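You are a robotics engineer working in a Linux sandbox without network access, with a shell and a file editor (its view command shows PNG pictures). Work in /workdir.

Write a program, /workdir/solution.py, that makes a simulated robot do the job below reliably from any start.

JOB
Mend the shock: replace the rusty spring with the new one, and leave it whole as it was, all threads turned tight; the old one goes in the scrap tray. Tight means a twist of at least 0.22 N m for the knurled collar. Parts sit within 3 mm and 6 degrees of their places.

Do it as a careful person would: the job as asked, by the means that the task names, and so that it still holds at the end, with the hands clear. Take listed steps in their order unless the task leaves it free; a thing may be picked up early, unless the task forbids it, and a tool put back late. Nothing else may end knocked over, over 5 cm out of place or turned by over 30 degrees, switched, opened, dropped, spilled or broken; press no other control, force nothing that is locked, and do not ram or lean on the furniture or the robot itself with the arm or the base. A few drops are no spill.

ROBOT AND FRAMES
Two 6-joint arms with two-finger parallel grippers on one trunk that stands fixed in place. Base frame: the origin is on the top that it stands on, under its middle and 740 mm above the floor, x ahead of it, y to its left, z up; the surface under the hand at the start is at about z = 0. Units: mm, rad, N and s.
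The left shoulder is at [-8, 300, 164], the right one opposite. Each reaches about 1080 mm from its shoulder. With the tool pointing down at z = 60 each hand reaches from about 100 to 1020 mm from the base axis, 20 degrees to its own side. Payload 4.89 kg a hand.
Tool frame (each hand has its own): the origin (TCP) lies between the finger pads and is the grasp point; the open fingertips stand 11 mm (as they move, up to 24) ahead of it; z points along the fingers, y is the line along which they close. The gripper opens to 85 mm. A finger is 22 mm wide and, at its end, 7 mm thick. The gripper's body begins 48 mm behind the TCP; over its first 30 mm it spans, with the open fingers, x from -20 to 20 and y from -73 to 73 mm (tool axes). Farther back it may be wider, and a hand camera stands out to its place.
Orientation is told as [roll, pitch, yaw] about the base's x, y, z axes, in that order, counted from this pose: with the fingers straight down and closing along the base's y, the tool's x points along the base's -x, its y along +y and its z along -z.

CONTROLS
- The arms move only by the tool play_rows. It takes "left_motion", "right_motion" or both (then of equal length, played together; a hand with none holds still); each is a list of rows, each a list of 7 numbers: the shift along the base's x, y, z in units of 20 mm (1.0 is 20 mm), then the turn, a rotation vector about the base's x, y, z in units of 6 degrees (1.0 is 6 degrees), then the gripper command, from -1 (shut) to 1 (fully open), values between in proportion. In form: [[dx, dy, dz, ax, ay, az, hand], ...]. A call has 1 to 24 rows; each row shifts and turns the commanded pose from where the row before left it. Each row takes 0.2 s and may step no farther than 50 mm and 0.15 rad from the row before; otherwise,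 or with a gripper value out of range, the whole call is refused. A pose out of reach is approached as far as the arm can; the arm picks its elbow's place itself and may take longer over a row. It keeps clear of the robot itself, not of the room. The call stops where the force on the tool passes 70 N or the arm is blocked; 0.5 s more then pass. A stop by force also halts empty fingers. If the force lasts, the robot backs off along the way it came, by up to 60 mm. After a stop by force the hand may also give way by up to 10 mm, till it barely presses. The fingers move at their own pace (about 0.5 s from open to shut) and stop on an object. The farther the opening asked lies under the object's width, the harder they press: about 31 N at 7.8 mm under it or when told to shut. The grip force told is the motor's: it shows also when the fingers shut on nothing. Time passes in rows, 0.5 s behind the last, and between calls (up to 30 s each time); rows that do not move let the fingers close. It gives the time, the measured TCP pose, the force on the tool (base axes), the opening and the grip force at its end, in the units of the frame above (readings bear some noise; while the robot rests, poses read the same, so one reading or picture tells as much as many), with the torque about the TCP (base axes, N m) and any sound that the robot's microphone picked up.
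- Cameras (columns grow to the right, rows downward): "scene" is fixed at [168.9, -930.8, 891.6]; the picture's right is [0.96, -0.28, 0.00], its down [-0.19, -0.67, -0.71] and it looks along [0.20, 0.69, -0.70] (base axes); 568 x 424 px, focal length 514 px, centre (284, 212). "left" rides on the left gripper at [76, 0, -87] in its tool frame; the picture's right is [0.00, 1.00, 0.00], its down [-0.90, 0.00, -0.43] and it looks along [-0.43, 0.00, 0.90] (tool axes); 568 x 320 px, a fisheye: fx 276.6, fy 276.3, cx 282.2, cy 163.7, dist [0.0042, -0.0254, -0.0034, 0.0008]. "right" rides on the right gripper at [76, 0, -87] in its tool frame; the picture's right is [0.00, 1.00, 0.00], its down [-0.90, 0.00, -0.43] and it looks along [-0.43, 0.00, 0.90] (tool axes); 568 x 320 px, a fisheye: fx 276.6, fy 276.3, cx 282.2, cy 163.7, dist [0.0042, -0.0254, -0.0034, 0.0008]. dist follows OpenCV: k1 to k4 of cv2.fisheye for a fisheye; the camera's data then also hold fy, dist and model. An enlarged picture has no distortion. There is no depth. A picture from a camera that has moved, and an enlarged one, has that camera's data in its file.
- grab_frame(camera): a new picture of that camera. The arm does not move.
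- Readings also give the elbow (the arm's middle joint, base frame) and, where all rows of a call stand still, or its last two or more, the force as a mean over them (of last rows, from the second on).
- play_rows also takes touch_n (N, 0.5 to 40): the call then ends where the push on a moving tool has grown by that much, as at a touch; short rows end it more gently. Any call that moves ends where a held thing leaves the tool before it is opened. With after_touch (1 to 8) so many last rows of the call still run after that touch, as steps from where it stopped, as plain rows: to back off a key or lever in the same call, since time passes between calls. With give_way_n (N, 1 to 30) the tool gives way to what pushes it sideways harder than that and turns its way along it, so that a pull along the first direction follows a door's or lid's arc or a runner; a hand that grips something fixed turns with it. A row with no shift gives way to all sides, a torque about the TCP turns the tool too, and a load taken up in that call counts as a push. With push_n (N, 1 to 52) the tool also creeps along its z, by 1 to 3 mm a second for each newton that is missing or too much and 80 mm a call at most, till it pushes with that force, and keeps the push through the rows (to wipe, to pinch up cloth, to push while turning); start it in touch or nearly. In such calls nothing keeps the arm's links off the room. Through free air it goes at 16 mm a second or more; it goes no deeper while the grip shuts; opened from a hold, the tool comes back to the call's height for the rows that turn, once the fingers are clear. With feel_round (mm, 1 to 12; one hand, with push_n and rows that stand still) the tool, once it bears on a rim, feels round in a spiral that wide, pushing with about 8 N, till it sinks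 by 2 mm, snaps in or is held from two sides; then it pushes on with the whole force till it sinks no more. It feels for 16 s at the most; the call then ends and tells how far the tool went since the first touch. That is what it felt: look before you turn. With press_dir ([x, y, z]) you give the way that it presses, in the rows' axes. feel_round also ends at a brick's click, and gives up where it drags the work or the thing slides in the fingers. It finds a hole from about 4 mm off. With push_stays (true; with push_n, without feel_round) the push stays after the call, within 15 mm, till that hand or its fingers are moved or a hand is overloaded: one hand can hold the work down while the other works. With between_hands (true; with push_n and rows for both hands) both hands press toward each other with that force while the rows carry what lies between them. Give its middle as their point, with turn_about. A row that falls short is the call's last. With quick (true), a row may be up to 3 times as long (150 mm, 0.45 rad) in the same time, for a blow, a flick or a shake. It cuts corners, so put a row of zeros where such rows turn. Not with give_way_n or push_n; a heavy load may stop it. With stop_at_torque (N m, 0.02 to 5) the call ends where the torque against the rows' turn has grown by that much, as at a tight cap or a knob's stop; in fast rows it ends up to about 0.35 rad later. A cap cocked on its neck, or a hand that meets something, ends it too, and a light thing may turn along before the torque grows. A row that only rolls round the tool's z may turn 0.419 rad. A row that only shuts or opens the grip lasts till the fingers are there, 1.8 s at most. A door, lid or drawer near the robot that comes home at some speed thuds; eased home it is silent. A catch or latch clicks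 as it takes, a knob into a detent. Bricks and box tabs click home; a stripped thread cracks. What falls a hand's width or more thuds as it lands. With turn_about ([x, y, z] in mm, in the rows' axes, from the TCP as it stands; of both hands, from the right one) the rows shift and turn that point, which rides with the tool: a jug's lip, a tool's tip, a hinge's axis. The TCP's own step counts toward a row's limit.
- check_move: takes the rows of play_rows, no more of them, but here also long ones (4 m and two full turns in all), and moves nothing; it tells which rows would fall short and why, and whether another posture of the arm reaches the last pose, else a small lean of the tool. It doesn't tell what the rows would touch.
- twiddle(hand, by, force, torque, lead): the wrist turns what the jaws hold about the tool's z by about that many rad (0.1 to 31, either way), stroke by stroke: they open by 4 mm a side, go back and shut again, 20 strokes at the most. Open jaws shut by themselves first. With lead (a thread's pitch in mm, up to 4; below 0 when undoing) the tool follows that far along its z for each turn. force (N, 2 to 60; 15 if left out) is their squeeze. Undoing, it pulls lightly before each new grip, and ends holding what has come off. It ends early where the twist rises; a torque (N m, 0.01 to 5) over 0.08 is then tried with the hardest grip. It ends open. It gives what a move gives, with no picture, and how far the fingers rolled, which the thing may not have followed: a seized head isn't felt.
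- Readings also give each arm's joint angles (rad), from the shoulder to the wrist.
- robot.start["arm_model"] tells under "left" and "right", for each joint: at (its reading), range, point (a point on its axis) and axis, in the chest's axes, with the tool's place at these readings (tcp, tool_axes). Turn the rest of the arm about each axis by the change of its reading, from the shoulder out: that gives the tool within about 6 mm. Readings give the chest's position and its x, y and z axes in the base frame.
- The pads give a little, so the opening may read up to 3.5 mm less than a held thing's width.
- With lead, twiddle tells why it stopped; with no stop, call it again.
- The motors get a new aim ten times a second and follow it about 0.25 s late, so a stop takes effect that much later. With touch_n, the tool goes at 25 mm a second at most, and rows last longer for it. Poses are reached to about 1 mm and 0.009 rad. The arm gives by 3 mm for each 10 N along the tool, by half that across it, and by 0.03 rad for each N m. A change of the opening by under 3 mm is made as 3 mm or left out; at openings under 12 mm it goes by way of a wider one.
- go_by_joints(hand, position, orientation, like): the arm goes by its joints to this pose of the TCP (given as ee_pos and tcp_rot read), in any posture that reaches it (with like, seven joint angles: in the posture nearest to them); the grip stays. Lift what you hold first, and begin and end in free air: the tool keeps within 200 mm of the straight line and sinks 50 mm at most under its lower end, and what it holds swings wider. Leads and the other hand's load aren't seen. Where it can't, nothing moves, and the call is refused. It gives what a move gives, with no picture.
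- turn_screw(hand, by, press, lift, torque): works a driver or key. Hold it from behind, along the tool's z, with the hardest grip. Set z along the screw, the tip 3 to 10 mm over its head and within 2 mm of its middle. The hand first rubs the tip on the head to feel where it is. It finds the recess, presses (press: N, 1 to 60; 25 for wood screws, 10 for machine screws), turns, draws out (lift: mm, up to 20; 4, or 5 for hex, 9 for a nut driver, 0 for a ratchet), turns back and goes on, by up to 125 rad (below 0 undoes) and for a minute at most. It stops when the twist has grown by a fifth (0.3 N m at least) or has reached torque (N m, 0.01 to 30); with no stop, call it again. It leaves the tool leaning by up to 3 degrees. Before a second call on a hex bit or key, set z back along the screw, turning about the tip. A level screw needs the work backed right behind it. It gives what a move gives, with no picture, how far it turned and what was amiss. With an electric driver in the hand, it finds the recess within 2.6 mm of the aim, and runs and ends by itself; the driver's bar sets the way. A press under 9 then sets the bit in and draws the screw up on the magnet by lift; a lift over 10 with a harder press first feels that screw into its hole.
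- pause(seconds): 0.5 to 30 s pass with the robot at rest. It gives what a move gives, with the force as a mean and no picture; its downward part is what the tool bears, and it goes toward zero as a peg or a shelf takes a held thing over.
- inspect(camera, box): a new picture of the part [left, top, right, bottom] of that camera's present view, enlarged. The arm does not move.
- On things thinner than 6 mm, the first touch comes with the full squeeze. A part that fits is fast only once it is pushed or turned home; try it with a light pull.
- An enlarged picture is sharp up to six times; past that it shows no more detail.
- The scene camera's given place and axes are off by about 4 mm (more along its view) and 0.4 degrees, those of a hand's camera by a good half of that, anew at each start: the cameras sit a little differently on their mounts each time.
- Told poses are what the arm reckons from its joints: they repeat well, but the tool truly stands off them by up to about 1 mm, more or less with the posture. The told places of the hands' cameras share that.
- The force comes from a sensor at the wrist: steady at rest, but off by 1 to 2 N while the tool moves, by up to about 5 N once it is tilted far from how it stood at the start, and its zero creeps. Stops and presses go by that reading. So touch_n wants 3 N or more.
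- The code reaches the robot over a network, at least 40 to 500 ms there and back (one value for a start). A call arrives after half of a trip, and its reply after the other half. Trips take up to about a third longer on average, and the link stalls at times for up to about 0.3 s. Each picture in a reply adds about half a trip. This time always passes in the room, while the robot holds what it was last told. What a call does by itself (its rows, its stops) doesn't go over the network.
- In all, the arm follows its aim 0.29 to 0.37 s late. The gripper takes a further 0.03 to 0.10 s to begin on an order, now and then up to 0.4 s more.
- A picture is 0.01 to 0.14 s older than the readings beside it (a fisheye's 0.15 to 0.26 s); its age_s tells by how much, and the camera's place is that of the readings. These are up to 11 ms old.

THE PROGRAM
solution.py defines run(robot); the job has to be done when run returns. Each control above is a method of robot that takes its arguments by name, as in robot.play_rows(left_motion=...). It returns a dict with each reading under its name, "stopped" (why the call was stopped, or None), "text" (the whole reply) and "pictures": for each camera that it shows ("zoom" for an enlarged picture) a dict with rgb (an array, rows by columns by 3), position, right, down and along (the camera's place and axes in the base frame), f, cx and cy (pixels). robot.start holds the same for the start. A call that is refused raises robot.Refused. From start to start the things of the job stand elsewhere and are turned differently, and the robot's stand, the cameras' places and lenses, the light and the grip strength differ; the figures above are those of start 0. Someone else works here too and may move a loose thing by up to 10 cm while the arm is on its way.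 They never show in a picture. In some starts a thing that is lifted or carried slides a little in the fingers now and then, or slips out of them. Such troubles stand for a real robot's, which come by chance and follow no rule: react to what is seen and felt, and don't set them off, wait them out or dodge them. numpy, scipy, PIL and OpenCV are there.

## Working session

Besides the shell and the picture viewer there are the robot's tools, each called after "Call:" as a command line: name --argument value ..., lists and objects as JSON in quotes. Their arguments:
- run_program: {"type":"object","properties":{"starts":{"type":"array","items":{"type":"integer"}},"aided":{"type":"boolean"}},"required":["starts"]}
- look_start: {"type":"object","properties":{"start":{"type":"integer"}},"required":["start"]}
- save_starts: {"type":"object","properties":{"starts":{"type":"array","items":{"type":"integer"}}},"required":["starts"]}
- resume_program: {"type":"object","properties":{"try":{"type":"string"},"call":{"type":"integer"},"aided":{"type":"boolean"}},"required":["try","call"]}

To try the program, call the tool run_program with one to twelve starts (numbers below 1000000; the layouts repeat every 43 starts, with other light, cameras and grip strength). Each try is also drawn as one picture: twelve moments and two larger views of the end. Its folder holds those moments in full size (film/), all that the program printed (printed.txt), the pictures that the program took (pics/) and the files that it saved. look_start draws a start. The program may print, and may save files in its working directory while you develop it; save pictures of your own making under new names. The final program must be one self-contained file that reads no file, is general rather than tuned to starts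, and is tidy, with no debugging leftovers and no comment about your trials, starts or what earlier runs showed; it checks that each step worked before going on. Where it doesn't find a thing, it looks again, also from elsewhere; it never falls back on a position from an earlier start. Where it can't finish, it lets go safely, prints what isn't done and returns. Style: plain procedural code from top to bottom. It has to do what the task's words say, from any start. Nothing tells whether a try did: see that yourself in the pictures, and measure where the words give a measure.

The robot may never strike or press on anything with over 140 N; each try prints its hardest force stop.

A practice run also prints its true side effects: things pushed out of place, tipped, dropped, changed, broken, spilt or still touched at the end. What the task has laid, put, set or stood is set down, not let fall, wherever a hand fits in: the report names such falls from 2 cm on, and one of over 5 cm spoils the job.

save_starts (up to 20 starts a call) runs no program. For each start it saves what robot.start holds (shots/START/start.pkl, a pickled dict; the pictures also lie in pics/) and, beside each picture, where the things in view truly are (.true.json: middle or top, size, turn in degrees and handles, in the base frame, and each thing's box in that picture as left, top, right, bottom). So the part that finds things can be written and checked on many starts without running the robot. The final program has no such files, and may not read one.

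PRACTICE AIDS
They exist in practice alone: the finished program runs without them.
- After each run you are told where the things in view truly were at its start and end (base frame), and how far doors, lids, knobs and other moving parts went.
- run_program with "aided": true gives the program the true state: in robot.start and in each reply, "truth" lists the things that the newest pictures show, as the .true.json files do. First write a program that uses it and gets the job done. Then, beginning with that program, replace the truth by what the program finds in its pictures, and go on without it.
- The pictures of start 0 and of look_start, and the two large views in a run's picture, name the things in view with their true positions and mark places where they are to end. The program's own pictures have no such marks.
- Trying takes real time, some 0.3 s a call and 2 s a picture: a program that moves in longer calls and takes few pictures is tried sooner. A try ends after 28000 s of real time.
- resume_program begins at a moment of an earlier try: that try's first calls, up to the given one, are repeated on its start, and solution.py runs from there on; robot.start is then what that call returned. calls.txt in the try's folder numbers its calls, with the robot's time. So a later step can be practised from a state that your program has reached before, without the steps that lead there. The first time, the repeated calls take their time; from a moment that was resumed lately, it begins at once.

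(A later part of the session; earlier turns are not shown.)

```bash
cd /workdir && cat lg.sh; cat src/z_dev.py; cat mkresume.py; cat src/x_resume.py; cat src/x_scen.py
```

```text
#!/bin/bash
# lg.sh RUNDIR [from-pattern] [to-pattern] [width]: compact log
grep -v '^  #' $1/log.txt | sed -n "/${2:-STEP}/,\$p" | sed "1!{/${3:-NEVER}/q}" | grep -v 'clearest.*look_for' | sed 's/np.float64//g; s/(the readings are from.*//; s/\[0\.[0-9]*, [0-9., ]*\] true/true/; s/ cpu [0-9.]*$//; s/\.0\([],)]\)/\1/g; s/first bush/b1/g; s/second bush/b2/g; s/fit_resting look_for/fit/; s/, /,/g' | cut -c1-${4:-160}


# ======================= development logging (not part of the final program)
import sys, pickle, time, traceback, builtins, copy
_LOG = open('log.txt', 'w')
def _log(*a):
    _LOG.write(' '.join(str(x) for x in a) + '\n'); _LOG.flush()
def print(*a):
    _log('PRINT', *a); builtins.print(*a)
def _r(v, n=1): return np.round(np.asarray(v, float), n).tolist()
_N = [0]; _TRUTH = [None]
class _Proxy:
    def __init__(s, robot): s._r = robot; s.start = robot.start; s.Refused = robot.Refused
    def __getattr__(s, name):
        f = getattr(s._r, name)
        def g(**kw):
            r = f(**kw); _N[0] += 1
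            if r.get('truth') and r.get('pictures'): _TRUTH[0] = r['truth']
            if name in ('inspect', 'grab_frame'):
                _log('  #%d' % _N[0], name, kw.get('camera'))
            else:
                h = kw.get('hand') or ('left' if 'left_motion' in kw else 'right')
                ex = ' | '.join(l for l in r['text'].split('\n') if not l.startswith(('t:', 'left_', 'right_', 'chest', 'right joints', 'left joints', 'stops so far')))
                ex = ex.replace('the force on the tool changed by as much as was asked; the commanded pose now lies on the row\'s line, as far along as the tool got', 'TOUCH')
                _log('  #%d' % _N[0], r['t'], h[0], r[h + '_ee_pos'], r[h + '_tcp_rot'], 'F', r[h + '_wrist_force'], 'Tz', r[h + '_wrist_torque'][2], 'w', r[h + '_grip_width'], r[h + '_finger_force'], ex[:300])
            return r
        return g
def _true(name):
    key = {'collar': 'knurled collar', 'washer': 'nylon washer', 'first bush': 'eye bush', 'second bush': 'eye bush', 'shock': 'knurled collar'}.get(name, name)
    return [(t['centre'], t['yaw'], t['tilt']) for t in (_TRUTH[0] or []) if t['name'] == key]
def _pose(p, t): return '%s ax %s ph %d' % (_r(p), _r(t[:, 2], 3), np.degrees(bearing(t[:, 0])))
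def _wrap(name, after):
    f = globals()[name]
    def g(*a, **k):
        t0 = time.process_time(); out = f(*a, **k)
        if name == 'fit_resting' and sys._getframe(1).f_code.co_name != 'look_for': return out
        try: _log('*', name, after(out, *a, **k), 'cpu %.1f' % (time.process_time() - t0))
        except Exception: _log('*', name, 'logfail', traceback.format_exc())
        return out
    globals()[name] = g
_SH = []
_refine = refine
def refine(*a, **k):
    out = _refine(*a, **k); _SH.append(round(out[2], 2))
    if sys._getframe(1).f_code.co_name == 'take_from_bench': _log('* precheck', _r(out[0] - a[2]), _sh())
    return out
def _sh():
    s = list(_SH)[-8:]; _SH.clear(); return s
_wrap('fit_shock', lambda o, *a: '%s %.2f %s' % (_pose(o[0], o[1]), o[2], _sh()))
_wrap('measure_shock', lambda o, *a: '%s shock %s yaw %.3f mount %s true %s' % (o, _r(state.get('shock', [0]), 2), state.get('shock yaw', 9), _r(state['mount'][MAIN], 2), _true('shock')))
_wrap('fit_resting', lambda o, pic, name, *a: sys._getframe(2).f_code.co_name + ' ' + '%s %s %.2f %s true %s' % (name, _pose(o[0], o[1]), o[2], _sh(), _true(name)))
_wrap('look_on_shock', lambda o, name, *a: '%s %s %s true %s' % (name, o and _pose(*o), _sh(), _true(name)))
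_wrap('look_for_perched', lambda o, name, *a: '%s %s %s true %s' % (name, o and _pose(*o), _sh(), _true(name)))
_wrap('check_hold', lambda o, h: '%s inhand %s world %s %s true %s' % (state['held'][h], _pose(*state['in hand']), _r(tcp(h) + tool_axes(h) @ state['in hand'][0]), _sh(), _true(state['held'][h])))
_wrap('tray_in', lambda o, v: '%s true %s' % (o is not None and _r(o[0]), _true('scrap tray')))
_wrap('shock_guesses', lambda o: _r(o))
_wrap('colour_guesses', lambda o, n: '%s %s' % (n, _r(o)))
_wrap('clearest', lambda o, hands, n, opts, opening, target=None: '%s %s %s yaw %d pitch %.2f crowd %.0f from %s' % (n, o[0], _r(o[1]), np.degrees(yaw_of(o[2])), np.arcsin(o[2][2, 0]), crowding(o[0], n, o[1], o[2], opening, target), sys._getframe(2).f_code.co_name))
_wrap('patch_guesses', lambda o, pic, n, p: '%s patch %s -> %s true %s' % (n, _r(p), [(_r(f[0], 0), round(f[1][2, 2], 1), round(f[2], 2)) for f in o], _true(n)))
def _dump_maps(o):
    pickle.dump({k: state[k] for k in ('bare', 'open', 'shock', 'tray', 'foot')}, open('maps.pkl', 'wb')); return ''
_wrap('map_bench', _dump_maps)
_close_view = close_view
def close_view(hand, target, half):
    pic = _close_view(hand, target, half)
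    f = sys._getframe(1)
    loc = {k: v for k, v in f.f_locals.items() if isinstance(v, (str, int, float, np.ndarray))}
    rec = dict(caller=f.f_code.co_name, locals=loc, hand=hand, tcp=tcp(hand), axes=tool_axes(hand), truth=_TRUTH[0], gap=jaw_gap(hand),
               pic=dict(pic, rgb=cv2.imencode('.png', pic['rgb'].astype(np.uint8))[1]),
               state={k: copy.deepcopy(state.get(k)) for k in ('shock', 'shock yaw', 'wire end', 'in hand', 'held', 'lies', 'tray', 'foot', 'mount')})
    pickle.dump(rec, open('view_%04d.pkl' % _N[0], 'wb'))
    return pic
_go = go
def go(hand, place, turn=None, **k):
    if apart(aim(hand), place) > 30 and min(aim(hand)[2], place[2]) < 250: _log('!!! LOW MOVE', _r(aim(hand)), _r(place), ''.join(traceback.format_stack(limit=4)))
    return _go(hand, place, turn, **k)
_attempt = attempt
def attempt(title, step, arguments):
    _log('STEP', title, 'call', _N[0], 't', state['reply']['t'])
    if DEV_SAVE:
        pickle.dump({k: v for k, v in state.items() if k not in ('robot', 'views', 'reply')}, open('state_%d.pkl' % _N[0], 'wb'))
    return _attempt(title, step, arguments)
_run = run
DEV_SAVE = False
def run(robot):
    try: _run(_Proxy(robot))
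    except Exception:
        _log(traceback.format_exc()); raise
# mkresume.py RUN VIEWCALL 'first step title' [last step title] [python after restore] -> src/x_resume.py (dev only)
exec(open('vt.py').read())
import base64, zlib, re
run,n,title=sys.argv[1],int(sys.argv[2]),sys.argv[3]
last=sys.argv[4] if len(sys.argv)>4 else title
extra=sys.argv[5] if len(sys.argv)>5 else 'pass'
r=rec(run+'/view_%04d.pkl'%n); s=int(re.search(r'start(\d+)',run).group(1))
class R: start=pickle.load(open('shots/%d/start.pkl'%s,'rb'))
begin(R)
state.update(pickle.load(open(run+'/maps.pkl','rb'))); state.update(r['state'])
for k,v in state['lies'].items():
    state['last seen'][k]=v[0] if v is not None else np.array(r['locals'].get('guess',r['locals'].get('middle',state['shock'])))
for h in SIDE: state['lens'][h]['rgb']=np.zeros(state['lens'][h]['rgb'].shape,np.uint8)
keep={k:v for k,v in state.items() if k not in ('robot','reply','views','aim')}
def plain(o):
    if isinstance(o,np.ndarray): return ('ND',o.tolist(),str(o.dtype))
    if isinstance(o,np.generic): return o.item()
    if isinstance(o,dict): return {k:plain(v) for k,v in o.items()}
    if isinstance(o,(list,tuple)): return type(o)(plain(v) for v in o)
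    return o
blob=base64.b64encode(zlib.compress(pickle.dumps(plain(keep),2))).decode()
open('src/x_resume.py','w').write('''

import base64, zlib
def _un(o):
    if isinstance(o, tuple) and len(o) == 3 and isinstance(o[0], str) and o[0] == 'ND': return np.array(o[1], o[2])
    if isinstance(o, dict): return {k: _un(v) for k, v in o.items()}
    if isinstance(o, (list, tuple)): return type(o)(_un(v) for v in o)
    return o
def begin(robot):
    state.update(_un(pickle.loads(zlib.decompress(base64.b64decode(%r)))))
    state.update(robot=robot, reply=robot.start, aim={})
    for hand in SIDE:
        state['aim'][hand] = (tcp(hand), tool_axes(hand)); state['opening'][hand] = 0 if state['held'][hand] else jaw_gap(hand)
    state['at work'] = {h for h in SIDE if tcp(h)[2] < 800}
    %s
_t = [s[0] for s in STEPS]
STEPS = STEPS[_t.index(%r):_t.index(%r) + 1]
'''%(blob,extra,title,last))
print(len(blob))


import base64, zlib
def _un(o):
    if isinstance(o, tuple) and len(o) == 3 and isinstance(o[0], str) and o[0] == 'ND': return np.array(o[1], o[2])
    if isinstance(o, dict): return {k: _un(v) for k, v in o.items()}
    if isinstance(o, (list, tuple)): return type(o)(_un(v) for v in o)
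    return o
def begin(robot):
    state.update(_un(pickle.loads(zlib.decompress(base64.b64decode('eJx82WMQXXf4qO3Ytm3btm3btm3bKGI1aWOnjRvbRmO2cXPS/znz7lzznjlrz565r7Wfteb39Zk9JNjArkHS1AkZJEiQjp17durRNejArsHS1AnxzR1aturRNXidYN+yUomuIRp2DZmm9J7XnQo9vrWoZ+k9Ty+XGHrq+obSe3ZXu7x7W6oMLeuE/jbYqkPnpj1y5egaanTX0P/z0m5tW7fp0TVMm2+Ph01TOsj/uf7/4ePhRncN3/N/7nTu0rJT206tu0YY2DXid8eKVL7md6+PXL5mz//5rU3LDi26RhnYNWqaNsErtQlT6X/fbdW5c4+u0QZ2jf7t7n8HiZGmdJFKEY59u46XLtKvyP8+SJEWQ/4vB4k5umusNv9z+tjfPbT3//1QnNFd4/b8P2ft1L1rvIFd46dpE2lg1wRp6gT/78ytm3VN+N8rE6Vp2DXxt2+SNOWD/Pdp2bBr0kAmC2TyQKYIZMpApgpk6kCmCWTaQKYLZPpAZghkxkBmCmTmQGYJZNZAZgtk9kDmCGTOQOYKZO5A5glk3kDmC2T+QBYIZMFAFgpk4UAWCWTRQBYLZPFAlghkyUCWCmTpQJYJZNlAlgtk+UBWCGTFQFYKZOVAVglk1UBWC2T1QNYIZM1A1gpk7UDWCWTdQNYLZP1ANghkw0A2CmTjQDYJZNNANgtk80C2CGTLQLYKZOtAtglk20C2C2T7QHYIZMdAdgpk50B2CWTXQHYLZPdA9ghkz0D2CmTvQPYJZN9A9gtk/0AOCOTAQA4K5OBADgnk0EAOC+TwQI4I5MhAjgrk6ECOCeTYQI4L5PhATgjkxEBOCuTkQE4J5NRATgvk9EDOCOTMQM4K5OxAzgnk3EDOC+T8QC4I5MJALgrk4kD+EMgfA/lTIH8O5JJALg3kskAuD+SKQK4M5KpArg7kmkCuDeS6QP4SyPWB3BDIXwP5WyA3BnJTIDcHcksgtwZyWyC3B3JHIHcGclcgdwdyTyD3BnJfIH8P5B+B3B/IA4E8GMhDgTwcyCOBPBrIPwN5LJDHA3kikCcDeSqQpwN5JpBnA3kukOcDeSGQFwN5KZCXA3klkFcDeS2Q1wN5I5A3A3krkLcDeSeQdwN5L5D3A/kgkA8D+VcgHwXycSCfBPJpIJ8F8nkgXwTyZSBfBfJ1IN8E8m0g/w7kP4F8F8j3gfwQyI+B/BTIz4H8Esh/A/n1/8tuQYIGCRJQUBQMBUchUEgUCoVGYVBYFA6FRxFQRBQJRUZRUFQUDUVHMVBMFAvFRnFQXBQPxUcJUEKUCCVGSVBSlAwlRylQSpQKpUZpUFqUDqVHGVBGlAllRllQVpQNZUc5UE6UC+VGeVBelA/lRwVQQVQIFUZFUFFUDBVHJVBJVAqVRmVQWVQOlUcVUEVUCVVGVVBVVA1VRzVQTVQL1UZ1UF1UD9VHDVBD1Ag1Rk1QU9QMNUctUEvUCrVGbVBb1A61Rx1QR9QJdUZdUFfUDXVHPVBP1Av1Rn1QX9QP9UcD0EA0CA1GQ9BQNAwNRyPQSDQKjUZj0Fg0Do1HE9BENAlNRlPQVDQNTUcz0Ew0C81Gc9BcNA/NRwvQQrQILUY/oB/RT+hntAQtRcvQcrQCrUSr0Gq0Bq1F69AvaD3agH5Fv6GNaBPajLagrWgb2o52oJ1oF9qN9qC9aB/6Hf2B9qMD6CA6hA6jI+go+hMdQ8fRCXQSnUKn0Rl0Fp1D59EFdBFdQpfRFXQVXUPX0Q10E91Ct9EddBfdQ/fRA/QQ/YUeocfoCXqKnqHn6AV6iV6h1+gNeov+Rv+gd+g9+oA+ok/oM/qC/kVfUZBg3ysoCoaCoxAoJAqFQqMwKCwKh8KjCCgiioQioygoKoqGoqMYKCaKhWKjOCguiofiowQoIUqEEqMkKClKhpKjFCglSoVSozQoLUqH0qMMKCPKhDKjLCgryoayoxwoJ8qFcqM8KC/Kh/KjAqggKoQKoyKoKCqGiqMSqCQqhUqjMqgsKofKowqoIqqEKqMqqCqqhqqjGqgmqoVqf6dv/O8/3TTfNj9m6qH6qAFqiBqhxqgJaoqaoeaoBWqJWqHWqA1qi9qh9qgD6og6oc6oC+qKuqHuqAfqiXqh3qgP6ov6of5oABqIBqHBaAgaioah4WgEGolGodFoDBqLxqHxaAKaiCahyWgKmoqmoeloBpqJZqHZaA6ai+ah+WgBWogWocXoB/Qj+gn9jJagpWgZWo5WoJVoFVqN1qC1aB36Ba1HG9Cv6De0EW1Cm9EWtBVtQ9vRDrQT7UK70R60F+1Dv6M/0H50AB1Eh9Bhd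AQdRX+iY+g4OoFOolPoNDqDzqJz6Dy6gC6iS+gyuoKuomvoOrqBbqJb6Da6g+6ie+g+eoAeor/QI/QYPUFP0TP0HL1AL9Er9Bq9QW/R3+gf9A69Rx/QR/QJfUZf0L/oKwoS/HsFRcFQcBQChUShUGgUBoVF4VB4FAFFRJFQZBQFRUXRUHQUA8VEsVBsFAfFRfFQfJQAJUSJUGKUBCVFyVBylAKlRKlQapQGpUXpUHqUAWVEmVBmlAVlRdlQdpQD5US5UG6UB+VF+VB+VAAVRIVQYVQEFUXFUHFUApVEpVBpVAaVReVQeVQBVUSVUGVUBVVF1VB1VAPVRLVQbVQH1UX1UH3UADVEjVBj1AQ1Rc1Qc9QCtUStUGvUBrVF7VB71AF1RJ1QZ9QFdUXdUHfUA/VEvVBv1Af1Rf1QfzQADUSD0GA0BA1Fw9BwNAKNRKPQaDQGjUXj0Hg0AU1Ek9BkNAVNRdPQdDQDzUSz0Gw0B81F89B8tAAtRIvQYvQD+hH9hH5GS9BStAwtRyvQSrQKrUZr0Fq0Dv2C1qMN6Ff0G9qINqHNaAvairah7WgH2ol2od1oD9qL9qHf0R9oPzqADqJD6DA6go6iP9ExdBydQCfRKXQanUFn0Tl0Hl1AF9EldBldQVfRNXQd3UA30S10G91Bd9E9dB89QA/RX+gReoyeoKfoGXqOXqCX6BV6jd6gt+hv9A96h96jD+gj+oQ+oy/oX/QVBQnxvYKiYCg4CoFColAoNAqDwqJwKDyKgCKiSCgyioKiomgoOoqBYqJYKDaKg+KieCg+SoASokQoMUqCkqJkKDlKgVKiVCg1SoPSonQoPcqAMqJMKDPKgrKibCg7yoFyolwoN8qD8qJ8KD8qgAqiQqgwKoKKomKoOCqBSqJSqDQqg8qicqg8qoAqokqoMqqCqqJqqDqqgWqiWqg2qoPqonqoPmqAGqJGqDFqgpqiZqg5aoFaolaoNWqD2qJ2qD3qgDqiTqgz6oK6om6oO+qBeqJeqDfqg/qifqg/GoAGokFoMBqChqJhaDgagUaiUWg0GoPGonFoPJqAJqJJaDKa8p2+cep//Lb5MTMdzUAz0Sw0G81Bc9E8NB8tQAvRIrQY/YB+RD+hn9EStBQtQ8vRCrQSrUKr0Rq0Fq1Dv6D1aAP6Ff2GNqJNaDPagraibWg72oF2ol1oN9qD9qJ96Hf0B9qPDqCD6BA6jI6go+hPdAwdRyfQSXQKnUZn0Fl0Dp1HF9BFdAldRlfQVXQNXUc30E10C91Gd9BddA/dRw/QQ/QXeoQeoyfoKXqGnqMX6CV6hV6jN+gt+hv9g96h9+gD+og+oc/oC/oXfUVBQn6voCgYCo5CoJAoFAqNwqCwKBwKjyKgiCgSioyioKgoGoqOYqCYKBaKjeKguCgeio8SoIQoEUqMkqCkKBlKjlKglCgVSo3SoLQoHUqPMqCMKBPKjLKgrCgbyo5yoJwoF8qN8qC8KB/KjwqggqgQKoyKoKKoGCqOSqCSqBQqjcqgsqgcKo8qoIqoEqqMqqCqqBqqjmqgmqgWqo3qoLqoHqqPGqCGqBFqjJqgpqgZao5aoJaoFWqN2qC2qB1qjzqgjqgT6oy6oK6oG+qOeqCeqBfqjfqgvqgf6o8GoIFoEBqMhqChaBgajkagkWgUGo3GoLFoHBqPJqCJaBKajKagqWgamo5moJloFpqN5qC5aB6ajxaghWgRWox+QD+in9DPaAlaipah5WgFWolWodVoDVqL1qFf0Hq0Af2KfkMb0Sa0GW1BW9E2tB3tQDvRLrQb7UF70T70O/oD7UcH0EF0CB1GR9BR9Cc6ho6jE+gkOoVOozPoLDqHzqML6CK6hC6jK+gquoauoxvoJrqFbqM76C66h+6jB+gh+gs9Qo/RE/QUPUPP0Qv0Er1Cr9Eb9Bb9jf5B79B79AF9RJ/QZ/QF/Yu+oiChvldQFAwFRyFQSBQKhUZhUFgUDoVHEVBEFAlFRlFQVBQNRUcxUEwUC8VGcVBcFA/FRwlQQpQIJUZJUFKUDCVHKVBKlAqlRmlQWpQOpUcZUEaUCWVGWVBWlA1lRzlQTpQL5UZ5UF6UD+VHBVBBVAgVRkVQUVQMFUclUElUCpVGZVBZVA6VRxVQRVQJVUZVUFVUDVVHNVBNVAvVRnVQXVQP1UcNUEPUCDVGTVBT1Aw1Ry1QS9QKtUZtUFvUDrVHHVBH1Al1Rl1QV9QNdUc9UE/UC/VGfVBf1A/1RwPQQDQIDUZD0FA0DA1HI9BINAqNRmPQWDQOjUcT0EQ0CU1GU9BUNA1NRzPQTDQLzUZz0Fw0D81HC9BCtAgtRj+gH9FP6Ge0BC1Fy9BytAKtRKvQarQGrUXr0C9oPdqAfkW/oY1oE9qMtqCtaBvajnagnWgX2o32oL1oH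/od/YH2owPoIDqEDqMj3+kbj/7Hb5sfM8fQcXQCnUSn0Gl0Bp1F59B5dAFdRJfQZXQFXUXX0HV0A91Et9BtdAfdRffQffQAPUR/oUfoMXqCnqJn6Dl6gV6iV+g1eoPeor/RP+gdeo8+oI/oE/qMvqB/0VcUJPT3CoqCoeAoBAqJQqHQKAwKi8Kh8CgCiogiocgoCoqKoqHoKAaKiWKh2CgOioviofgoAUqIEqHEKAlKipKh5CgFSolSodQoDUqL0qH0KAPKiDKhzCgLyoqyoewoB8qJcqHcKA/Ki/Kh/KgAKogKocKoCCqKiqHiqAQqiUqh0qgMKovKofKoAqqIKqHKqAqqiqqh6qgGqolqodqoDqqL6qH6qAFqiBqhxqgJaoqaoeaoBWqJWqHWqA1qi9qh9qgD6og6oc6oC+qKuqHuqAfqiXqh3qgP6ov6of5oABqIBqHBaAgaioah4WgEGolGodFoDBqLxqHxaAKaiCahyWgKmoqmoeloBpqJZqHZaA6ai+ah+WgBWogWocXoB/Qj+gn9jJagpWgZWo5WoJVoFVqN1qC1aB36Ba1HG9Cv6De0EW1Cm9EWtBVtQ9vRDrQT7UK70R60F+1Dv6M/0H50AB1Eh9BhdAQdRX+iY+g4OoFOolPoNDqDzqJz6Dy6gC6iS+gyuoKuomvoOrqBbqJb6Da6g+6ie+g+eoAeor/QI/QYPUFP0TP0HL1AL9Er9Bq9QW/R3+gf9A69Rx/QR/QJfUZf0L/oKwoS5nsFRcFQcBQChUShUGgUBoVF4VB4FAFFRJFQZBQFRUXRUHQUA8VEsVBsFAfFRfFQfJQAJUSJUGKUBCVFyVBylAKlRKlQapQGpUXpUHqUAWVEmVBmlAVlRdlQdpQD5US5UG6UB+VF+VB+VAAVRIVQYVQEFUXFUHFUApVEpVBpVAaVReVQeVQBVUSVUGVUBVVF1VB1VAPVRLVQbVQH1UX1UH3UADVEjVBj1AQ1Rc1Qc9QCtUStUGvUBrVF7VB71AF1RJ1QZ9QFdUXdUHfUA/VEvVBv1Af1Rf1QfzQADUSD0GA0BA1Fw9BwNAKNRKPQaDQGjUXj0Hg0AU1Ek9BkNAVNRdPQdDQDzUSz0Gw0B81F89B8tAAtRIvQYvQD+hH9hH5GS9BStAwtRyvQSrQKrUZr0Fq0Dv2C1qMN6Ff0G9qINqHNaAvairah7WgH2ol2od1oD9qL9qHf0R9oPzqADqJD6DA6go6iP9ExdBydQCfRKXQanUFn0Tl0Hl1AF9EldBldQVfRNXQd3UA30S10G91Bd9E9dB89QA/RX+gReoyeoKfoGXqOXqCX6BV6jd6gt+hv9A96h96jD+gj+oQ+oy/oX/QVBQn7vYKiYN/pG4P/x2+bHzMhUSgUGoVBYVE4FB5FQBFRJBQZRUFRUTQUHcVAMVEsFBvFQXFRPBQfJUAJUSKUGCVBSVEylBylQClRKpQapUFpUTqUHmVAGVEmlBllQVlRNpQd5UA5US6UG+VBeVE+lB8VQAVRIVQYFUFFUTFUHJVAJVEpVBqVQWVROVQeVUAVUSVUGVVBVVE1VB3VQDVRLVQb1UF1UT1UHzVADVEj1Bg1QU1RM9QctUAtUSvUGrVBbVE71B51QB1RJ9QZdUFdUTfUHfVAPVEv1Bv1QX1RP9QfDUAD0SA0GA1BQ9EwNByNQCPRKDQajUFj0Tg0Hk1AE9EkNBlNQVPRNDQdzUAz0Sw0G81Bc9E8NB8tQAvRIrQY/YB+RD+hn9EStBQtQ8vRCrQSrUKr0Rq0Fq1Dv6D1aAP6Ff2GNqJNaDPagraibWg72oF2ol1oN9qD9qJ96Hf0B9qPDqCD6BA6jI6<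 truncated 995277 characters >xESL5NEiQMvHi01qQ7JD+uMg1FbyAQ31iwRTk8yatC6D8bUM+KT685EhSzmHI+Gc1xXiMtirliOjjQQvFJp3q30Oos/nnmsaX/Gp881PGRzHYy/70uI1tlGFeNX58vNzsD4Mfk380FgVi8WemK0ewGsckz/JNj6jDTUkdIKTxfssp0WRbkZ9r9zzVNOHLuc17qvOdHeWR8t8HUKfZt8xbNF6Utk8+meHm0c3U6+ktcBxX/zJ0QmyjWjM7HQ2vQbjAylwDmLNZDTFUi6FVYqpE/gYN0EGkEdS7zBrkurjks7uA1gXvFYTjS9bkK7DEaDlwb45WZHsuAg1JR/UUDM6EVk+JLMmiePM5mB8LQFBqf4cSZllY1kAxUe8bIEol8N+Zs+Po7EEfEx8glb7HEKfra9QcByfva5GFv5D+L4mNk4xP03uP9Xcjo0qvPe0nT1ATR0/K35xNGG5JkSRlZeDysd3FTTaUJRNVQnd4kyjT6GaTCUURLrz46V9nNeNlDG0PJpRHfk1p5RHPwaP/qdDyaMbrp/dWuC4L/7k6ATZRjS2yZ2ZnQ7pNWx8IAZjHyJDaV5YyiVeWFzl8jqBj3ETZAB5mA5h1iTrEJZ0dh9gy1ey/o400WhIFTTRxMtma+V6xBn6BGiRpJC2kMhYQuQg1JR8QEPNoERm+XAwa1bx4BQ3jn5uGyiY6k9yZC9VdVQyDfYq+5k9z3nQAWQuOj5lHyLsqJnpQ5+ZLNiWs8NJJ++7wRxnCislNqKb4YX44mjCck3IDhdBDiof31XQaMMVaPrSqDOho5wFqrjkFke6Rf7OMOd1Zfpon5KtBK6aU/kafNV1PMqj/9kw8WiuKFGiRY8Vg4iZlYecy0a58n0kKxTnGmzguC/+5OgE2Sa/MZM7MzsdB2N6N7yITFDKJXmFfLh83DSkcKkDYNwEGUAepkOYNcktJZ09CNjylQ4TjaaVSAkdx5qt95n0mX5kkGVbt8IjQIskhbSFRMZFqEFkqKG2QYlM9wEWJpk1q2+wnB19Rj5Er04QmepPkGUp3hB108sn1BnZ6dDGB2TkoqP2OZ8IZ5Adj70y6PPx4zt7YPLuz5i9pjY+a36a3v8509hmGMUXx1VGO8MWdFD5+K6CRhuuQNOXRu8alSf0mHPJLYh059eT8nJeSy02yqg2UrKVUR2OMlJhPBqf8PD7o39uCHh0hiiSwQ9c+aUhTfJFbya9WjTnuD4iTjrYwHFf/MnRCbJNfuNpjOUcjOndICO24lNBZIJSLrmukA+Xj5ukG3sNgHETZAB5mA5h1iS3cA232NmDAKu/2/KV0kQ7gUcnQKaEDmHN9CyTI0v67KpbIQK0SFJIWxyEmpIPq6GmP4hZPki+8pk1i9exGjQXYYOIXg3AK9Wfh9KD05bH/FxLtRRKNXDSDCAWzWUuOkmEJdmxoYPUPgfRZ3ixpx45z/zEMZxfHE1YrgmV5qDy8V0FjTZcgSbTp3eN/jZKUOJIN/IFMYNQmPM6n1k3W7KVA5osI+XSdeATHhfCpxCN1ljyN0Cgz6P/+TDwaCmKZDQx0/NQVMCZlnMv9bZcDRFRrkMCHPfFnxydINvkN+ZgTO8Glwupv7PqUUFkfFIueV0hH66gWoNk3AQZQB6mQ5g1yS1QTdRpuByGT43V3zNMNGp+TuDRyRaPlNAu1swk0dgSWbcCJMVBqK3kg75vSrDzLyODWbNmHXg0BQOc/Vy0rkbgk+rPS+mR65geG3tsUFr1blfeZ6l9FvVTLsNjkpXm+a46CmzybbGhg9Q+B9Hno0fN7fCLowlboYPKx3cVNNqQ4PNSefH0t1HTHUS6KVxBvqAw53UIs262ZCuBzdZJDT7Nd1GxPqwcKx7uAAs8+jz65weXR/uEElnOxXmVMxvnXgawUUxEdb64jMEGjvviT45OkG08GlviwKVtakUx/NiUS/kePZmvw+sK+XAl1cJeA2DcBBlAHqZDmDXJLfysip09DnB6d5lo/LrpjyaPlqGDwhFD156DrsbVrbDXLAm1x3cRRPC5CHs5Bj0SNE6Dlrs1CjJS/fkUdazKveUi1DK5By/DpfTIz8Vh5RwUZnCpgyvsIpOiLLBpZUVyFBVrMFwCtF8KRdBUcdANDR5dh4PKx3cVNNqQ4PNSefG8nTjSTSU48gWFOa+DmDXuvfTEHT55764QgF9uWDlW7DWcQuk+j/4Xg8ujvUKJ6M3kFEdXEb48JoKgBN/GtIrrGWzguC/+5OgE2cajsY/fzeXRC3pM8gq5F4/DCQR7DYBxE2QAeZgOYdYktwitcZ2GixcV5Wsj5ByWR3s4YmTVwQyOE1W3ouA6jct1zrsQC/30bzLuXs6QdQKb6s+nqGMD7i1LqMOSe/jkhh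bhhVw/uFzYcxmSofzAV+mPtl5spoRmTjsm5WBUIV5I6Ziuw0Hl47sKGm1I8HmpvHjeTgjptqo2hlaGOa9DmLUUXFeWuMOV945mN2tmCl2Hjc/AYxq5gMM+j/6XA8ej7YwUlO2BgfP4dCbw5U3gW7QRrHzFxIUNNnDcl8iCk9FYtvFp7KEDlR49+3SCHpO8Qu7F45BqYa8BMG6CDCAP0yHMmuQW+Vk1Ybi4pBG0w/giSZccfxKuPUfVQS+O41G3omDcgItZ0yzA9dCbSXkAZ0hZsqxO4Crq6OPeqi9+qajSQ2a5o6GQEV7oIxkSiRgzBB4+rmosftg0HflKjzocVD6+q6DRRqxI2YuPIt1W1cZcJSHO6zBmTcG10Fk3w6Mp56BUDA8lI9YBYBxg+Hn0LwwKj874gkMC8DlnckCytRJYfIxiNLw1vLAhAY774k+OTpBtQhrLvATSo8dncUiQFK/HJE6acUDOSNhrAIybIAPIw3QIsyblkflZNWG4uEL18HDJLjNccoJiu6oOBnEcKYuWdSvKymMzgCObo3t9HNM1xi8V9kc7Ig/phobpECcZ8rECbWrGgtLpGhxUPr6roNEmf0UqjHTzE2bu7CDndRizFoJrqbNGb9Sp67BCLIAMNzS+01Hk0a8ZFB7t+oKH1GtTPnDcF39ydIJsE9LYZj7Nb8NnYZ9O0GPyOSCpFvYaAOMmxADyMR3COJc4sv2sGjVcHKnjpEvOh2I7KEmcLFrmlrFB0WXlVW/9SptP92Y4pgvGLxVyTJenjw5yQ4P2emVS9LEC8SJFpvKo04zzsfCCRhu5IhVFuq2GjcVogpzXIczaCq49dNaN+KNfAmAz/9DexRabth4Pbvh59J0t59FeX/CQqgjLB4774k+OTpBtghqLQrayjUwqFvaYfA7I1U/s1Tbjxr60PoZdlOkQZk3KI/MKGzVcHJmXpUvOZ9XbQUmCOI6URdN1ZdeCC9b5HJzIDy/GJ8TCQQKPsh3TGdNf0XwdyEwS5Ia2iyhCMpRRaTPfTIlMLV2ng8rHdxU02khzOYh0OyIzfZzXQcxaCq59koS0g0dbNzS2sNjTCMUZvradPDryCx7SqPbSgOO++JOjE2QbR2POEtjCKluOA/JZ2KcT9Jh8DshcPtirLcaN4P5ehl2U6RBmTcoj87Nq1HBxVAKUumb73D1WvSUlCeI4UhbNlV9KKQsWNW9/JiIH4/MJ7Gwi8tAl56AEm6LssPzRHLXAy6yzOMhE48pElGPaq9ShXKepwUHl47sKGm345caRbhGZGea8DmLWFFwHJQn5xIs6BqB/6tR1SDU0X/5xbOEHMvw8+nXt5NGRX/CQZlktDTjuiz85OkG2EY3Zq5Kqs+eZQVUekM/ioPBPeT0mnwPKtK3Ngnzu72XYRZkOYdZk/pFtHHejhosspE2vX8ZzJ8WWq95SDSKAD8dxyKIzKllghsyoJzWAmfGt65yMLyqws4nIwzA5B2XaFG57qTjgGrZvHQwpGw3oYaK5HNM4js0/Lr9KB6EWUqg6HFQ+vqugsY6vVgjpdkRmejmvg5i1FFwHJQmB0d8SHj1OgMd0IS1O/DS0PPquVvHogpUR5PQ+ZFW/igLHffEnRyfINgDsVVfNBfY8fDTygHwW9ukEPSafA3pcajPGjeD+XoZdlOkQZk06jozPqlnDhfSZJprN0iueu11Yp2eQq95lBWjFVVYWvqdBrNQ6LcQtYZ7T+iIPJaGOlHNcLKTcHHZ8VBz21WIyDWanwysqTTRrpjC7C9MlCn9rht8fn4wl1PlSqDocVD6+q6CxLop0Z3z4Qc7rIGZNwXVQkhCOGzTEP/k206YZXYeQc/C7sJVIEYg7tDz69a3i0UGs2fUF57NmDsb0bnDw+1G6FfiOiPsabOC4L/7k6ASK/kSsbhDg7vKkfBb26QQ9Jo8DtsWmIcjn/l6GXZTpEGZNOo4M1WdLDBdbzgNlLy4RHz6v2c7GPq5qnwAtphBjTl4WuUBSDut74sRITxOXbuELs8yaekkhCymtMHMxcFhIWbw8p3VGHkK8nE+oy5NzOHJD+6g4mNyZWh1yLgajYsuk0BuE+f3lyy9oZh1l6X18V0FjXRDpzv/wvZzXQcxaCq6DkoTQEMeIZLUf7eDRDjf00PLoN7SBR0eWv/X5ggVrtiI7rhIyvBTPn28E72tIgOO++JPsBPJWNC4IrJAKMxtPwWdhn07QYxLXLA9Yh5kSZIflc38vw66Y6eBlpjisHJZzbofhQvpsg8clx8mfe12u6nw9qfVQIyevDw+ip8ku3XI+ZHARAeP34R2bA4+eY0ljnGsWxGEWPHoWvcGZlkvABQEd5VyJpistw3Ma5JguGHkIFxiz0+UrpmuRczjyJvoI7YUdVrrf3yWFwudQoYPKZ8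wMGutCSHfGhx/kvA5i1lxsCEoSghfArmxRKia0H83qOix9FjYoP8bKEr43Afo8+o1t4NFWvRVl97q+4HzWzKGXvgwOkNKgGhLguC+xQspuYUeNo3FB4Oh5edKwx1TjXWQAYZmH7SW4v5dhV8x08DJTPI7MRF+1Gi6O++II4DP3OlzVcvkbhNp6qKPW5acFAyUnlY5pm/WKiWXBo+cxeM6BR8/h4ufAo+fQCQztp6YyDpDpW+UJpdyMjQxxTBeNPMTrx8xzcjJ3TN2OJNHVyTlceRMdb0sNfn/p2yUV5fpT6Q4qnzEzaKwr+OH7OK+DmLUshROUJESWb3doP9rhj+anR2OU3+Cw+aPvbpBH2yh7vCNxdq/PFyzpGD0XHCDpcbB2lLjlwQaO+8JP7IQXCJVT6UD2vOOkXo+pibvIMFOC7LB87u9l2BUzHXzMFJ8jk7/Uarj4AJ+5FwOIzVLGNAsQXFtCXVKcmE3lEeKYtnUZwKMXcBnzmHLnwQXmwaPn0QnMlcUiDnHAKk8o5Q5yTBeMPATrscsh4ikHKaa9kkTXIOdw5U1MZ00rze/vYa9YuRQ7vHQHlc+YGTTWRX34Qc7rMGZNwXVIkhBX+XaH9oMfYzt49HnCPI1Kp9NW0OfRRxvk0TLKvqDd6/qC81kzPQ4Oq6ksYE9R9pG9gOO+hOnIbqmO18ued5zU6zE1cRcZZkqQHZbP/b0Mu5JMB8dJg45cq+HiAzzmXls1gxEA0IdUl7fMyzFNOQfAPMDCx95jzrWIyXMBPHoBl7oAHr2A+2JRYVZFCwKsATEnmL7LMV1QgcBFSvT8SwTZKaiYjnND1yHnkHkTi/n9C2ZKsXIpLgCU5aDyGTODRqSoD9/LeR3ErKXgOiRJSEb5dh/tB4cU9EYzug4A630Wa0JDout4U/08mg4dR5R9nN3r8wVLOsaxk84I+5BFJ8SBA4I+l34KL+A4KX46ILqlOl4ve95xUq/H1MRdZJgpQXZYPvf3MuxKMh0cJw06cq2GiwMImyZj7qWHEdNpnXU0vHJMA1AWTV3HAsAiAXj0ImjmInj0Im5nETx6ER0VBFicmDqTDMe0uJ0woueRs610xXRpbujq5BzCxmrEMe2TwjvSQeUzZgaNSEEffpDzOoRZW7PbR2ftkx3Iof3ID1NsC48GkEtBg+2PfnP9PPqgVF2JKPuCdq/jC3bQMT5SmkbshDhgZXeiM2WsSw3AcV/8iZ1QJ8EPOqnjMTV7FxnGdshekvt7GXYlmQ6OkwYduVbDxQGETSPnXhKrRuo6+9Q8ZFIORhVSFk1dxyLAEu7CArDmJQyndotsnA8Wl3fNhS285iumW6xjWrjOw4heXM62shXTFbqhS5JzSM1Ps47puNqSPuNY3FAZRLrlh+/lvA5i1lJw7dBZ+2QH8tF+OFzV7dB1SO+zoCJjYwMH+jz6LbXxaIfkOUPmBseQHQVDWLMPE5F0LD+vaBzw4rYh1WqLXo+jAMH3i06ok+AHndSR/rXZu5BhS0F7Se7vY9iVbjrIkzZjlBQEYuSWcy/9knZerdP5CMCChJQ3MiU0c9oxKQejCimLdvmR6X2mP5oeavqs4cxy8ehvXGr6Z0HItMMEHqXnbCtJMV2nG7roEkWcIL0Jx3SGkCafRvmMmWEjkseHH+S8DmPWXMcqKzuQQ/sREqbYEn80n6mcsgdS1/GLVfPosEDBfCcC57og1uxgIgP83BSUCeynXOxNiDuOi/t7vKLlmw4yqW4jRknpNo2de2Gj1yqGZTE0MkdOcaxDyEIqzATNVHbMxcFgQqqhccsZgGpo6qOpmKaGmmoQ7FWawAOL1EwjUFrOtrIV0w27oaMk8wPtmPaoiSNB2Ijk8+F7Oa+DmLWMtCiYHchD+xEWpohbbgePHhvDlgGmYX0e/daqeXRcoGCQqM3BmpUsK1AwekDaNGE5gosmZwBgMTTrPMKcOQkwxTLerEPIQirMBM1UdszFgTt1AWbnYL4OZvDgcXz4eD44IfLwi+aW587+wo65ZlZcbK1iGj9F1lipzg3tkcJlyBzTZU/Qrg8/yHkdxKyt4LpgdiAf7UdcmCJqrraMRw8y6PPot1XEo8sKFPQpS6WsWYECBU7gqllXNFkwAGs3cK67GuAQwASY7CTAFMA0y3izDiELqTATNG7HCzBbNPNH8zgk5nRwY68wIKh6exXTHqFxRWusVOeGzq91OVyO6bHkr4IP3+HFznBeBzFrIbgumB3IS/sRF6Z4/PjOHlAeXRro8+idinh06YGCxZaEFChQoOCkcSOyeB0AU83alHgAVwBcBXANwAQGxkmAKYBpgMMs4806hLj4MMDqhTwOiTk93VSMYK+yqHrDiukQolddjZXqMokXTeE9Ko5pH5DBtYOYtRVcF8wO5KP9iA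tTPH7cbJGEWnl0UdDn0W+viEdXFyg4wHkGFShQ0DBwOabPE5HmjD0fF/Hpl4oYdka1M86dke+MhZ8Q8fJTolYCqyewvm8k4HFIzOnppnSEEmzsVT5Vr0ExXYzo1VpjJcoNbc0dhp4yqYs6pqscJVzMWgquo7IDkSz5aD8iwxQdhLrRfB3DwOL6PPod5fJoq9koO1BQgnZ8cAoUKBhEUEepKXp26Ouh94frqoz8YY7Xw2UBEnN6uikdoRabMY3YqwaqXlQxXTbRKyrnKFhjRbqhHX3IXC7k0cORygPvRls9lX6C66DsQNjLS/sRF6boQ6hxGeqPjgR9Hv3OUni0Q7NRMFBQ2n7DadIoUKCgVtBeHl0aoKeb0hFqsRncyCQh2KtOqt42oleWnCOsxkpQHzI5ogjjnBmcVB6D7Kl0Ca59fNaWUIdoP8LCFKMItfLoSNDn0e8qhUf7aDaCAgXl2QfHcFWgQEH7Qet4dPmA0hFqsRncyGwhzLqHvZqh6jxOo0SvQjkHa6wU7ENmG2etFvq1yaPp126HY9onhXdbBR5BwOmzFoTaR/sRF6YYSahV1xEH+jz6X5XCo4M0G/mBgi7pomTfA/idKVCgoCWgLTy6QkAtNoMbmS2E6feYxhp7NUPVBZes1TEdV74ySM5RVh8KRTktD+vghveZOvRaHdNRKbxbFnlYEDgJtY/2Iy5MsSRCrTw6DPR59LuL8OiCmg2fHK/59HkonoACBQqaAQ3z6DoAS/8yyhEEjWmsbV0Y7NUMVXdwyeod05aJcK0c4tNIOUd1fUihCD3dZMRUjCALinVe33u/uYvyHdPCXz+kkYdxIDJeMS5MsSxCrbqOMNDn0f+6CI8O0myE1TZW+qxAgYIKQTM8ulbAbCGgY0xjzaTMttAi9mqGqodwydId01INbXMZMhkCs4s55Bw19CGpOqUj5NGUYCOJ4HTvpo4B+fqQIMd0dSm8h9QxLUFhV3WNhFr90V6gz6PfE8GjfTQbjlDW/eLIHuKNoehvBQoUtAXUyqMzAHNM+zSOAxQ84lysC8NCi2RGDVP1KD5e1DENp7N1QzvU0EzOi+x9LB9Xq7nDtNo0JqghAeW3zmskQvPRh2Q4pmtM4T3sjmkJIl3VdRJq5dFeoM+j3+vPox2aDZ+8Lz67K31WoEBBLaAOHp0BRDAPXXuuveIAdY6gUSSDrFzOszdM1QvycebAdTimwRPpYqbTmW5oHzW0NYB473FdF9eHFJPgTq0oGxUgJ/ef2jEgTh/SRArv0XNMSxAWplgHocYBVdfhAn0e/W/8eTSfpOTI7CeZh9xH8sFzKX1WoEBBLaBCHu0AGa7qfNeezwFdgO4k0ChWLqeb9fKCLL4sql6QjwsaTmcx3cdXinuXkl6HGpq7807tvcd1XVwf4nqsqgR3SoNjYuMUcxcF9SFaq6WpoalthFr90S7Q59HvK6LroOkYpJhWsqxAgYKmQfk82gEcPNrHtedzigzA2Y+VGpgNmcyRZYbFpdZK1QvycQ8a7iPplW5oexc4IO/U3ntc18X1IXk93hYaCld/60KzpXR9iDqmmxqjWkKo1R/tAn0e/f4icYYyW7SHDTn0774CBQraD0rj0Q4QlDUtyLXnc3b6jC6VAga6YltC1QvycR8azgNS4CG6127hg+NdiBBEe+9xXRfXh7hCG/dI4fb6BWZL+foQdUw3PVi1hFArj84AfR79SxXlvRs901GBAgUDBIryaAfwquIBYDlOMddexvVw7RWjMRNTXBLExx2gLKpekI/70HAE3VEfTX5nWTMZHzucd4Hr4Z3ae6+xDy3lZyIR3FeF+hDQKBvhqUXEGxq1miXUquvIAH0e/YEiPDqDPgsVx+i96QoUKGg/iOTRDuCqKg1AfkeOQ6dhWa49e2Gc4jB98QptmWE0jgRlUfWCfDyEhts2+azZpsRjP+OAvFN77zX0IevCIMeIvQsuvpetDzm0/1SzxZFoRYuINzV8NUKorSWE3dUf/SiP/rcRPFpF0AoUKBhwEMajHYDVjklXSYjICm0+YkapMe0DQ+NwwLKq83GG5BXKMsPjOGkkKIuqF+TjITTcbgEnlazZdiaJHg7IO7X3XkMf4npsij76CnGc0vUhtmI0TuEDtIh4zeNYHYRa2HPKoy3o8+gPRvDokFLf7bhRBQoUKDgJePFoF8CEf6EgVj8qVj/Jceg0tAnwcEACLr5zOT4oCbJdacV8KNfKfewDLyBYTyRVL8jHg1y6YKC2x/JZM++C98U75b3X0Ie2crnwFZavD8kvcOcDwt5eLSJe3oBWHaF22HOq63iUR/9yRP5oRwa7YegVBQoUDD9w8WgfUF2Oaa9kETIJMulhSBCXl8XgAJgYecBIql6Qj0saLpQDtn/AQEkBrAdfsGb2mA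yq571X2Ic4e4avELuXrg+R6YODgM/bW30R8VGmIqURah97Tnn0ozz6QxH5o/WdVaBAwYCDrCHOA8TxaJm4w5G8Ii5ZRMEgriAbwlEwQCZDrYGP8754p7x3q9nI99eTpTpYM++Ld8p7j+w6jz50+QqxxYKC+pD8bGdBIOjtLS3yMJecjCV/owhiCXWUPTcOMIq6jl/x59FKnxUoUDAswA5xPsCHR1uvjXSGAvgkQisrWUTBIC4v8yK/gG11fJzzvJ3e83veCjnz9eN8guStkjV7lfONA/l96PAVlq4PyRBcR4GCb6+XY3qAE4U1cj1hhDrInuMbNdL+6H/3mDxaiw0qUKBgJIFL3sZJhl4b6RXlwnpcRrTSk0XEBXE5zIuzROPSuaSMb3d0uOPe43iZZM2OerxxIKMP832F5etDHILrYqCst9dl9wye0qPZ63ES6iB7TpiwI82j/30ejx6G+1OgQIGCeJAx2xwQUzcn84zEHThOHKguWUSxtXI7G8tpuSwu6ejnjDm8+ns/S9xpSVNkmK+wfH2IQ3BdDLT+7R1L/moZSfiUK3uRIq+Hl+FjzzlsWWue4hQjpOv4Dzk8WoECBQpGHGTMfvuFk8Um7ijG7ySoI1kEgGutvBxSWdrUXdott8ub6STUaFO6PsQluC4GWvv2NvtM5TJGOzzmrtfPZdRi95LyqwygB7fPo/+j8mgFChQocIIwgUdpWeUAKkwWkQ9KEjl4daaD+lV3g9Zf1q51Z8toqtOHeAmuSwIteXsd5mC+inUs+XM+pnwyaDlplMXpaFMdcDkPfF6kKPM0qOdbBvo8+leVRytQoECBE3j5aKojBRUmi4gCPsxazIde83MjtzMU685h+pDItCpRoCVvr0+kqIf9VJAjDxCITJsXJYuWwrCWdIIH6PPo/6Q8WoECBQqcwEvg0SwFaAnwYSKRuoUaweBN5lnvqsP4axuBbRb4+Eml33+oguUCXySfUNgQ8zTjXAPTq30e/Z+VRytQoECBH8jKOl0jKSg9WURlYGwsF0TqFhzA0S1S7eCTh4RgYCZzZz9b4w8/NUtXW/v2evhJg1714QCRhDpKLiXP1ZJOyAd9Hv1flEcrUKBAgR/w4m7VgcFz1lTwCBxrAxk2jYi+Cwk8G45+LppNRd9eBXsgMrdMVNjB4LwkfR79a8qjFShQoMAPKCloHDjlClJjI7LBtSOTgwIFgwsic8sMpwe/z6P/q/JoBQoUKFAwIMCVO6VYSKTSZwUKgkBkBvmh+tD6PPrXlUcrUKBAgYIBAVkSdQ/g0OEM1ayuQIGCOkGfR39YebQCBQoUKGg3yJBFBynT1emsQIGC8kGfRx9THq1AgQIFCtoNhj5drwIFCgYQ9Hn0R5RHK1CgQIECBQoUKFAQBvo8+jeURytQoECBAgUKFChQEAb6PPqjyqMVKFCgQIECBQoUKAgDfR59j/JoBQoUKFCgQIECBQrCQJ9Hf0x5tAIFChQoUKBAgQIFYaDPoz+uPFqBAgUKFChQoECBgjDQ59GfUB6tQIECBQoUKFCgQEEY6PPoe5VHK1CgQIECBQoUKFAQBvo8+pPKoxUoUKBAgQIFChQoCAN9Hn2f8mgFChQoUKBAgQIFCsJAn0d/Snm0AgUKFChQoECBAgVhoM+jjyuPVqBAgQIFChQoUKAgDPR59KeVRytQoECBAgUKFChQEAb6PPozyqMVKFCgQIECBQoUKAgDfR79WeXRChQoUKBAgQIFChSEgT6P/m/KoxUoUKBAgQIFChQoCAN9Hv055dEKFChQoECBAgUKFISBPo/+TeXRChQoUKBAgQIFChSEgT6P/i3l0QoUKFCgQIECBQoUhIE+j75febQCBQoUKFCgQIECBWFgc3P+if3/bN14c/fWc8858t/7nPpnj3y+/+/8E/qbb7nu5vUbjvx2/3+vO2XlyO/sEe7xV/zxLRc84wd+9+Cx3q8fmH3w7icfHL+u84TrP7fvthMOdf55R76wd6j/8eihTulvvvVI97YjX0yO9CVzpJ9ILma8k76qk4705b0jfSXZ93cf3XflyK45xI/jEJelD7Fy5H+mmlyxLZr8XqrJ1fIov59qckge5Q9STSblUf4w1WRqXDT5aqrJtDzR/0o1OXxMNPmjVJNZeS3/O9VkTl7L/0k1mZfX8sepJgvyWv4k1WRJXsufpposy2v5s1STFXktf55qsiqv5S9STTryWv4y3WRHNPm/qSZdebn/L91kVzT5/6kmPXlHX0s1Wd8nmnw93UTe9DdSTTY6oskDqSabsl++mW4i++XBVJMt2S/fSjeR/fJQqsm1sl++nWpyneyXh9NNZL88kmpyveyXsTtPbvJS2S+PS5qM5zd5fNJkO7/JdyRNjuU3OcU0eaXjWp6QNHFcy6lJE8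e1PDFp4riW7zRNbnNcy2lJE8e1fFfSxHEtT0qaOK7ldNPkVY5reXLSxHEtZyRNHNfy15Imjmt5yp0nT2kZTZ6aNHFcy19Pmjiu5cykieNanmaa3O64lu9Omjiu5XuSJo5reXrSxHEtzzBNftJxLc9Mmjiu5W8kTRzX8jeTJo5r+V7T5A7HtfytpInjWv520sRxLd+XNHFcyz7T5NWOa/n+VJOMUeoHUk0yxrq/k26yTzT5u6kmGePu30s1yRi9/366ybho8g9STTZ3RJMfTDeR/XJWqknGrPasVJOMufGH0k1kv5ydapIxTz871SRjtn9Ouonsl+emmmQwj/3pJrJfDqSaZLCgc1JNMrjUuakmGYzsvFSTDF73w6kmGezw/FSTDI75vFSTDKb6/FSTDL57QapJBmt+QapJBvf+kVSTDAZ/YapJhh3wwlSTDGviRakmGTbJRakmGZbNeKpJhn10cWqUymjyo6mxLqPJJakRM6PJpalxN6PJi1Ojd0aTl6TmgIwmB1MzSUaTy1LzUUaTy1OzWkaTK1JzY0aTK1MzbEaTq1LzdEaTq1OzfUaTa1KcIaPJoRTzyGgykeIvGU0mUywoo8lUiktlNJlOMbKMJodTvC6jyUyKHWY0mU1xzIwmcymmmtFkPsV3M5ospFhzRpPFFPfOaLKUYvAZTZZTdkBGk5WUNZHRZDVlk2Q0WUtZNqLJyQ6azp2POmi6/X9/5kiv/+/8aWOJ72jfbd0fP7Le33Twwy894+df9htPG9vb8fqb9l3XvWnjyMadxqezuXe+i778U5/81S/8ybMPbo/hDg/82jVn3P6hnz75dFt7p7s22fe6R/ddOXL93iE+/NV3vPXMC1/4+wcv+upbL/iuS37pOQcv2v6LP712Yu2R/l291Jzlq28df/HUC3+uD97xZ3/55J98/MEPX/e6m5956PTv6ze5wRxle/oXX/5T188cvOimn77he28/7Y8OfvjPH/nAZ984+aLUjd+4dyUv27vxm/r/vuI5fwVnNBQx')))))
    state.update(robot=robot, reply=robot.start, aim={})
    for hand in SIDE:
        state['aim'][hand] = (tcp(hand), tool_axes(hand)); state['opening'][hand] = 0 if state['held'][hand] else jaw_gap(hand)
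    state['at work'] = {h for h in SIDE if tcp(h)[2] < 800}
    pass
_t = [s[0] for s in STEPS]
STEPS = STEPS[_t.index('push in the first bush'):_t.index('push in the first bush') + 1]


_T = {(520, 212, 411, 502, -251, 407): 'tray+washer,11,3,0', (474, 29, 436, 474, -372, 463): 'tray+new_spring,13,4,0', (462, 107, 410, 468, -309, 440): 'flip+first_bush,0,-12,-20', (516, 220, 425, 537, -292, 409): 'collar,9,-6,0', (351, 438, 467, 383, 60, 346): 'collar,0,0,0+washer,0,14,0', (459, 121, 393, 481, -288, 406): 'new_spring,0,9,10+second_bush,0,5,-30'}
_SC = ['']; _DONE = set()
_begin = begin
def begin(robot):
    _begin(robot); k = np.r_[tcp('left'), tcp('right')]
    _SC[0] = _T[min(_T, key=lambda t: np.abs(k - t).sum())]; _log('SCENARIO', _SC[0])
def _drop(hand, offset):
    name = state['held'][hand]
    if np.any(offset): go(hand, aim(hand) + offset, step=10)
    _log('!!! FORCED DROP', name, _r(tcp(hand)))
    state['opening'][hand] = PARTS[name]['width'] + 12
    command('play_rows', **{hand + '_motion': [[0, 0, 0, 0, 0, 0, state['opening'][hand] / 42.5 - 1]]})
    go(hand, aim(hand) + 50 * Z)
    jaws(hand, 0)
_bring = bring
def bring(name, *a):
    _bring(name, *a)
    for sc in _SC[0].split('+'):
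        p = sc.split(',')
        if p[0] == name.replace(' ', '_') and sc not in _DONE:
            _DONE.add(sc); _drop(MAIN, np.array([float(v) for v in p[1:]])); break
_set_down = set_down
def set_down(hand, spots, floor=0.0, tipped=False):
    if floor and 'tray' in _SC[0] and 'tray' not in _DONE:
        _DONE.add('tray'); _drop(hand, np.array([-12.0, 0, 0]))
    return _set_down(hand, spots, floor, tipped)
def _flip(name):
    if 'flip' in _SC[0]: turn_over(name)
STEPS.insert([s[0] for s in STEPS].index('screw the collar tight'), ('flip', _flip, 'collar'))
```

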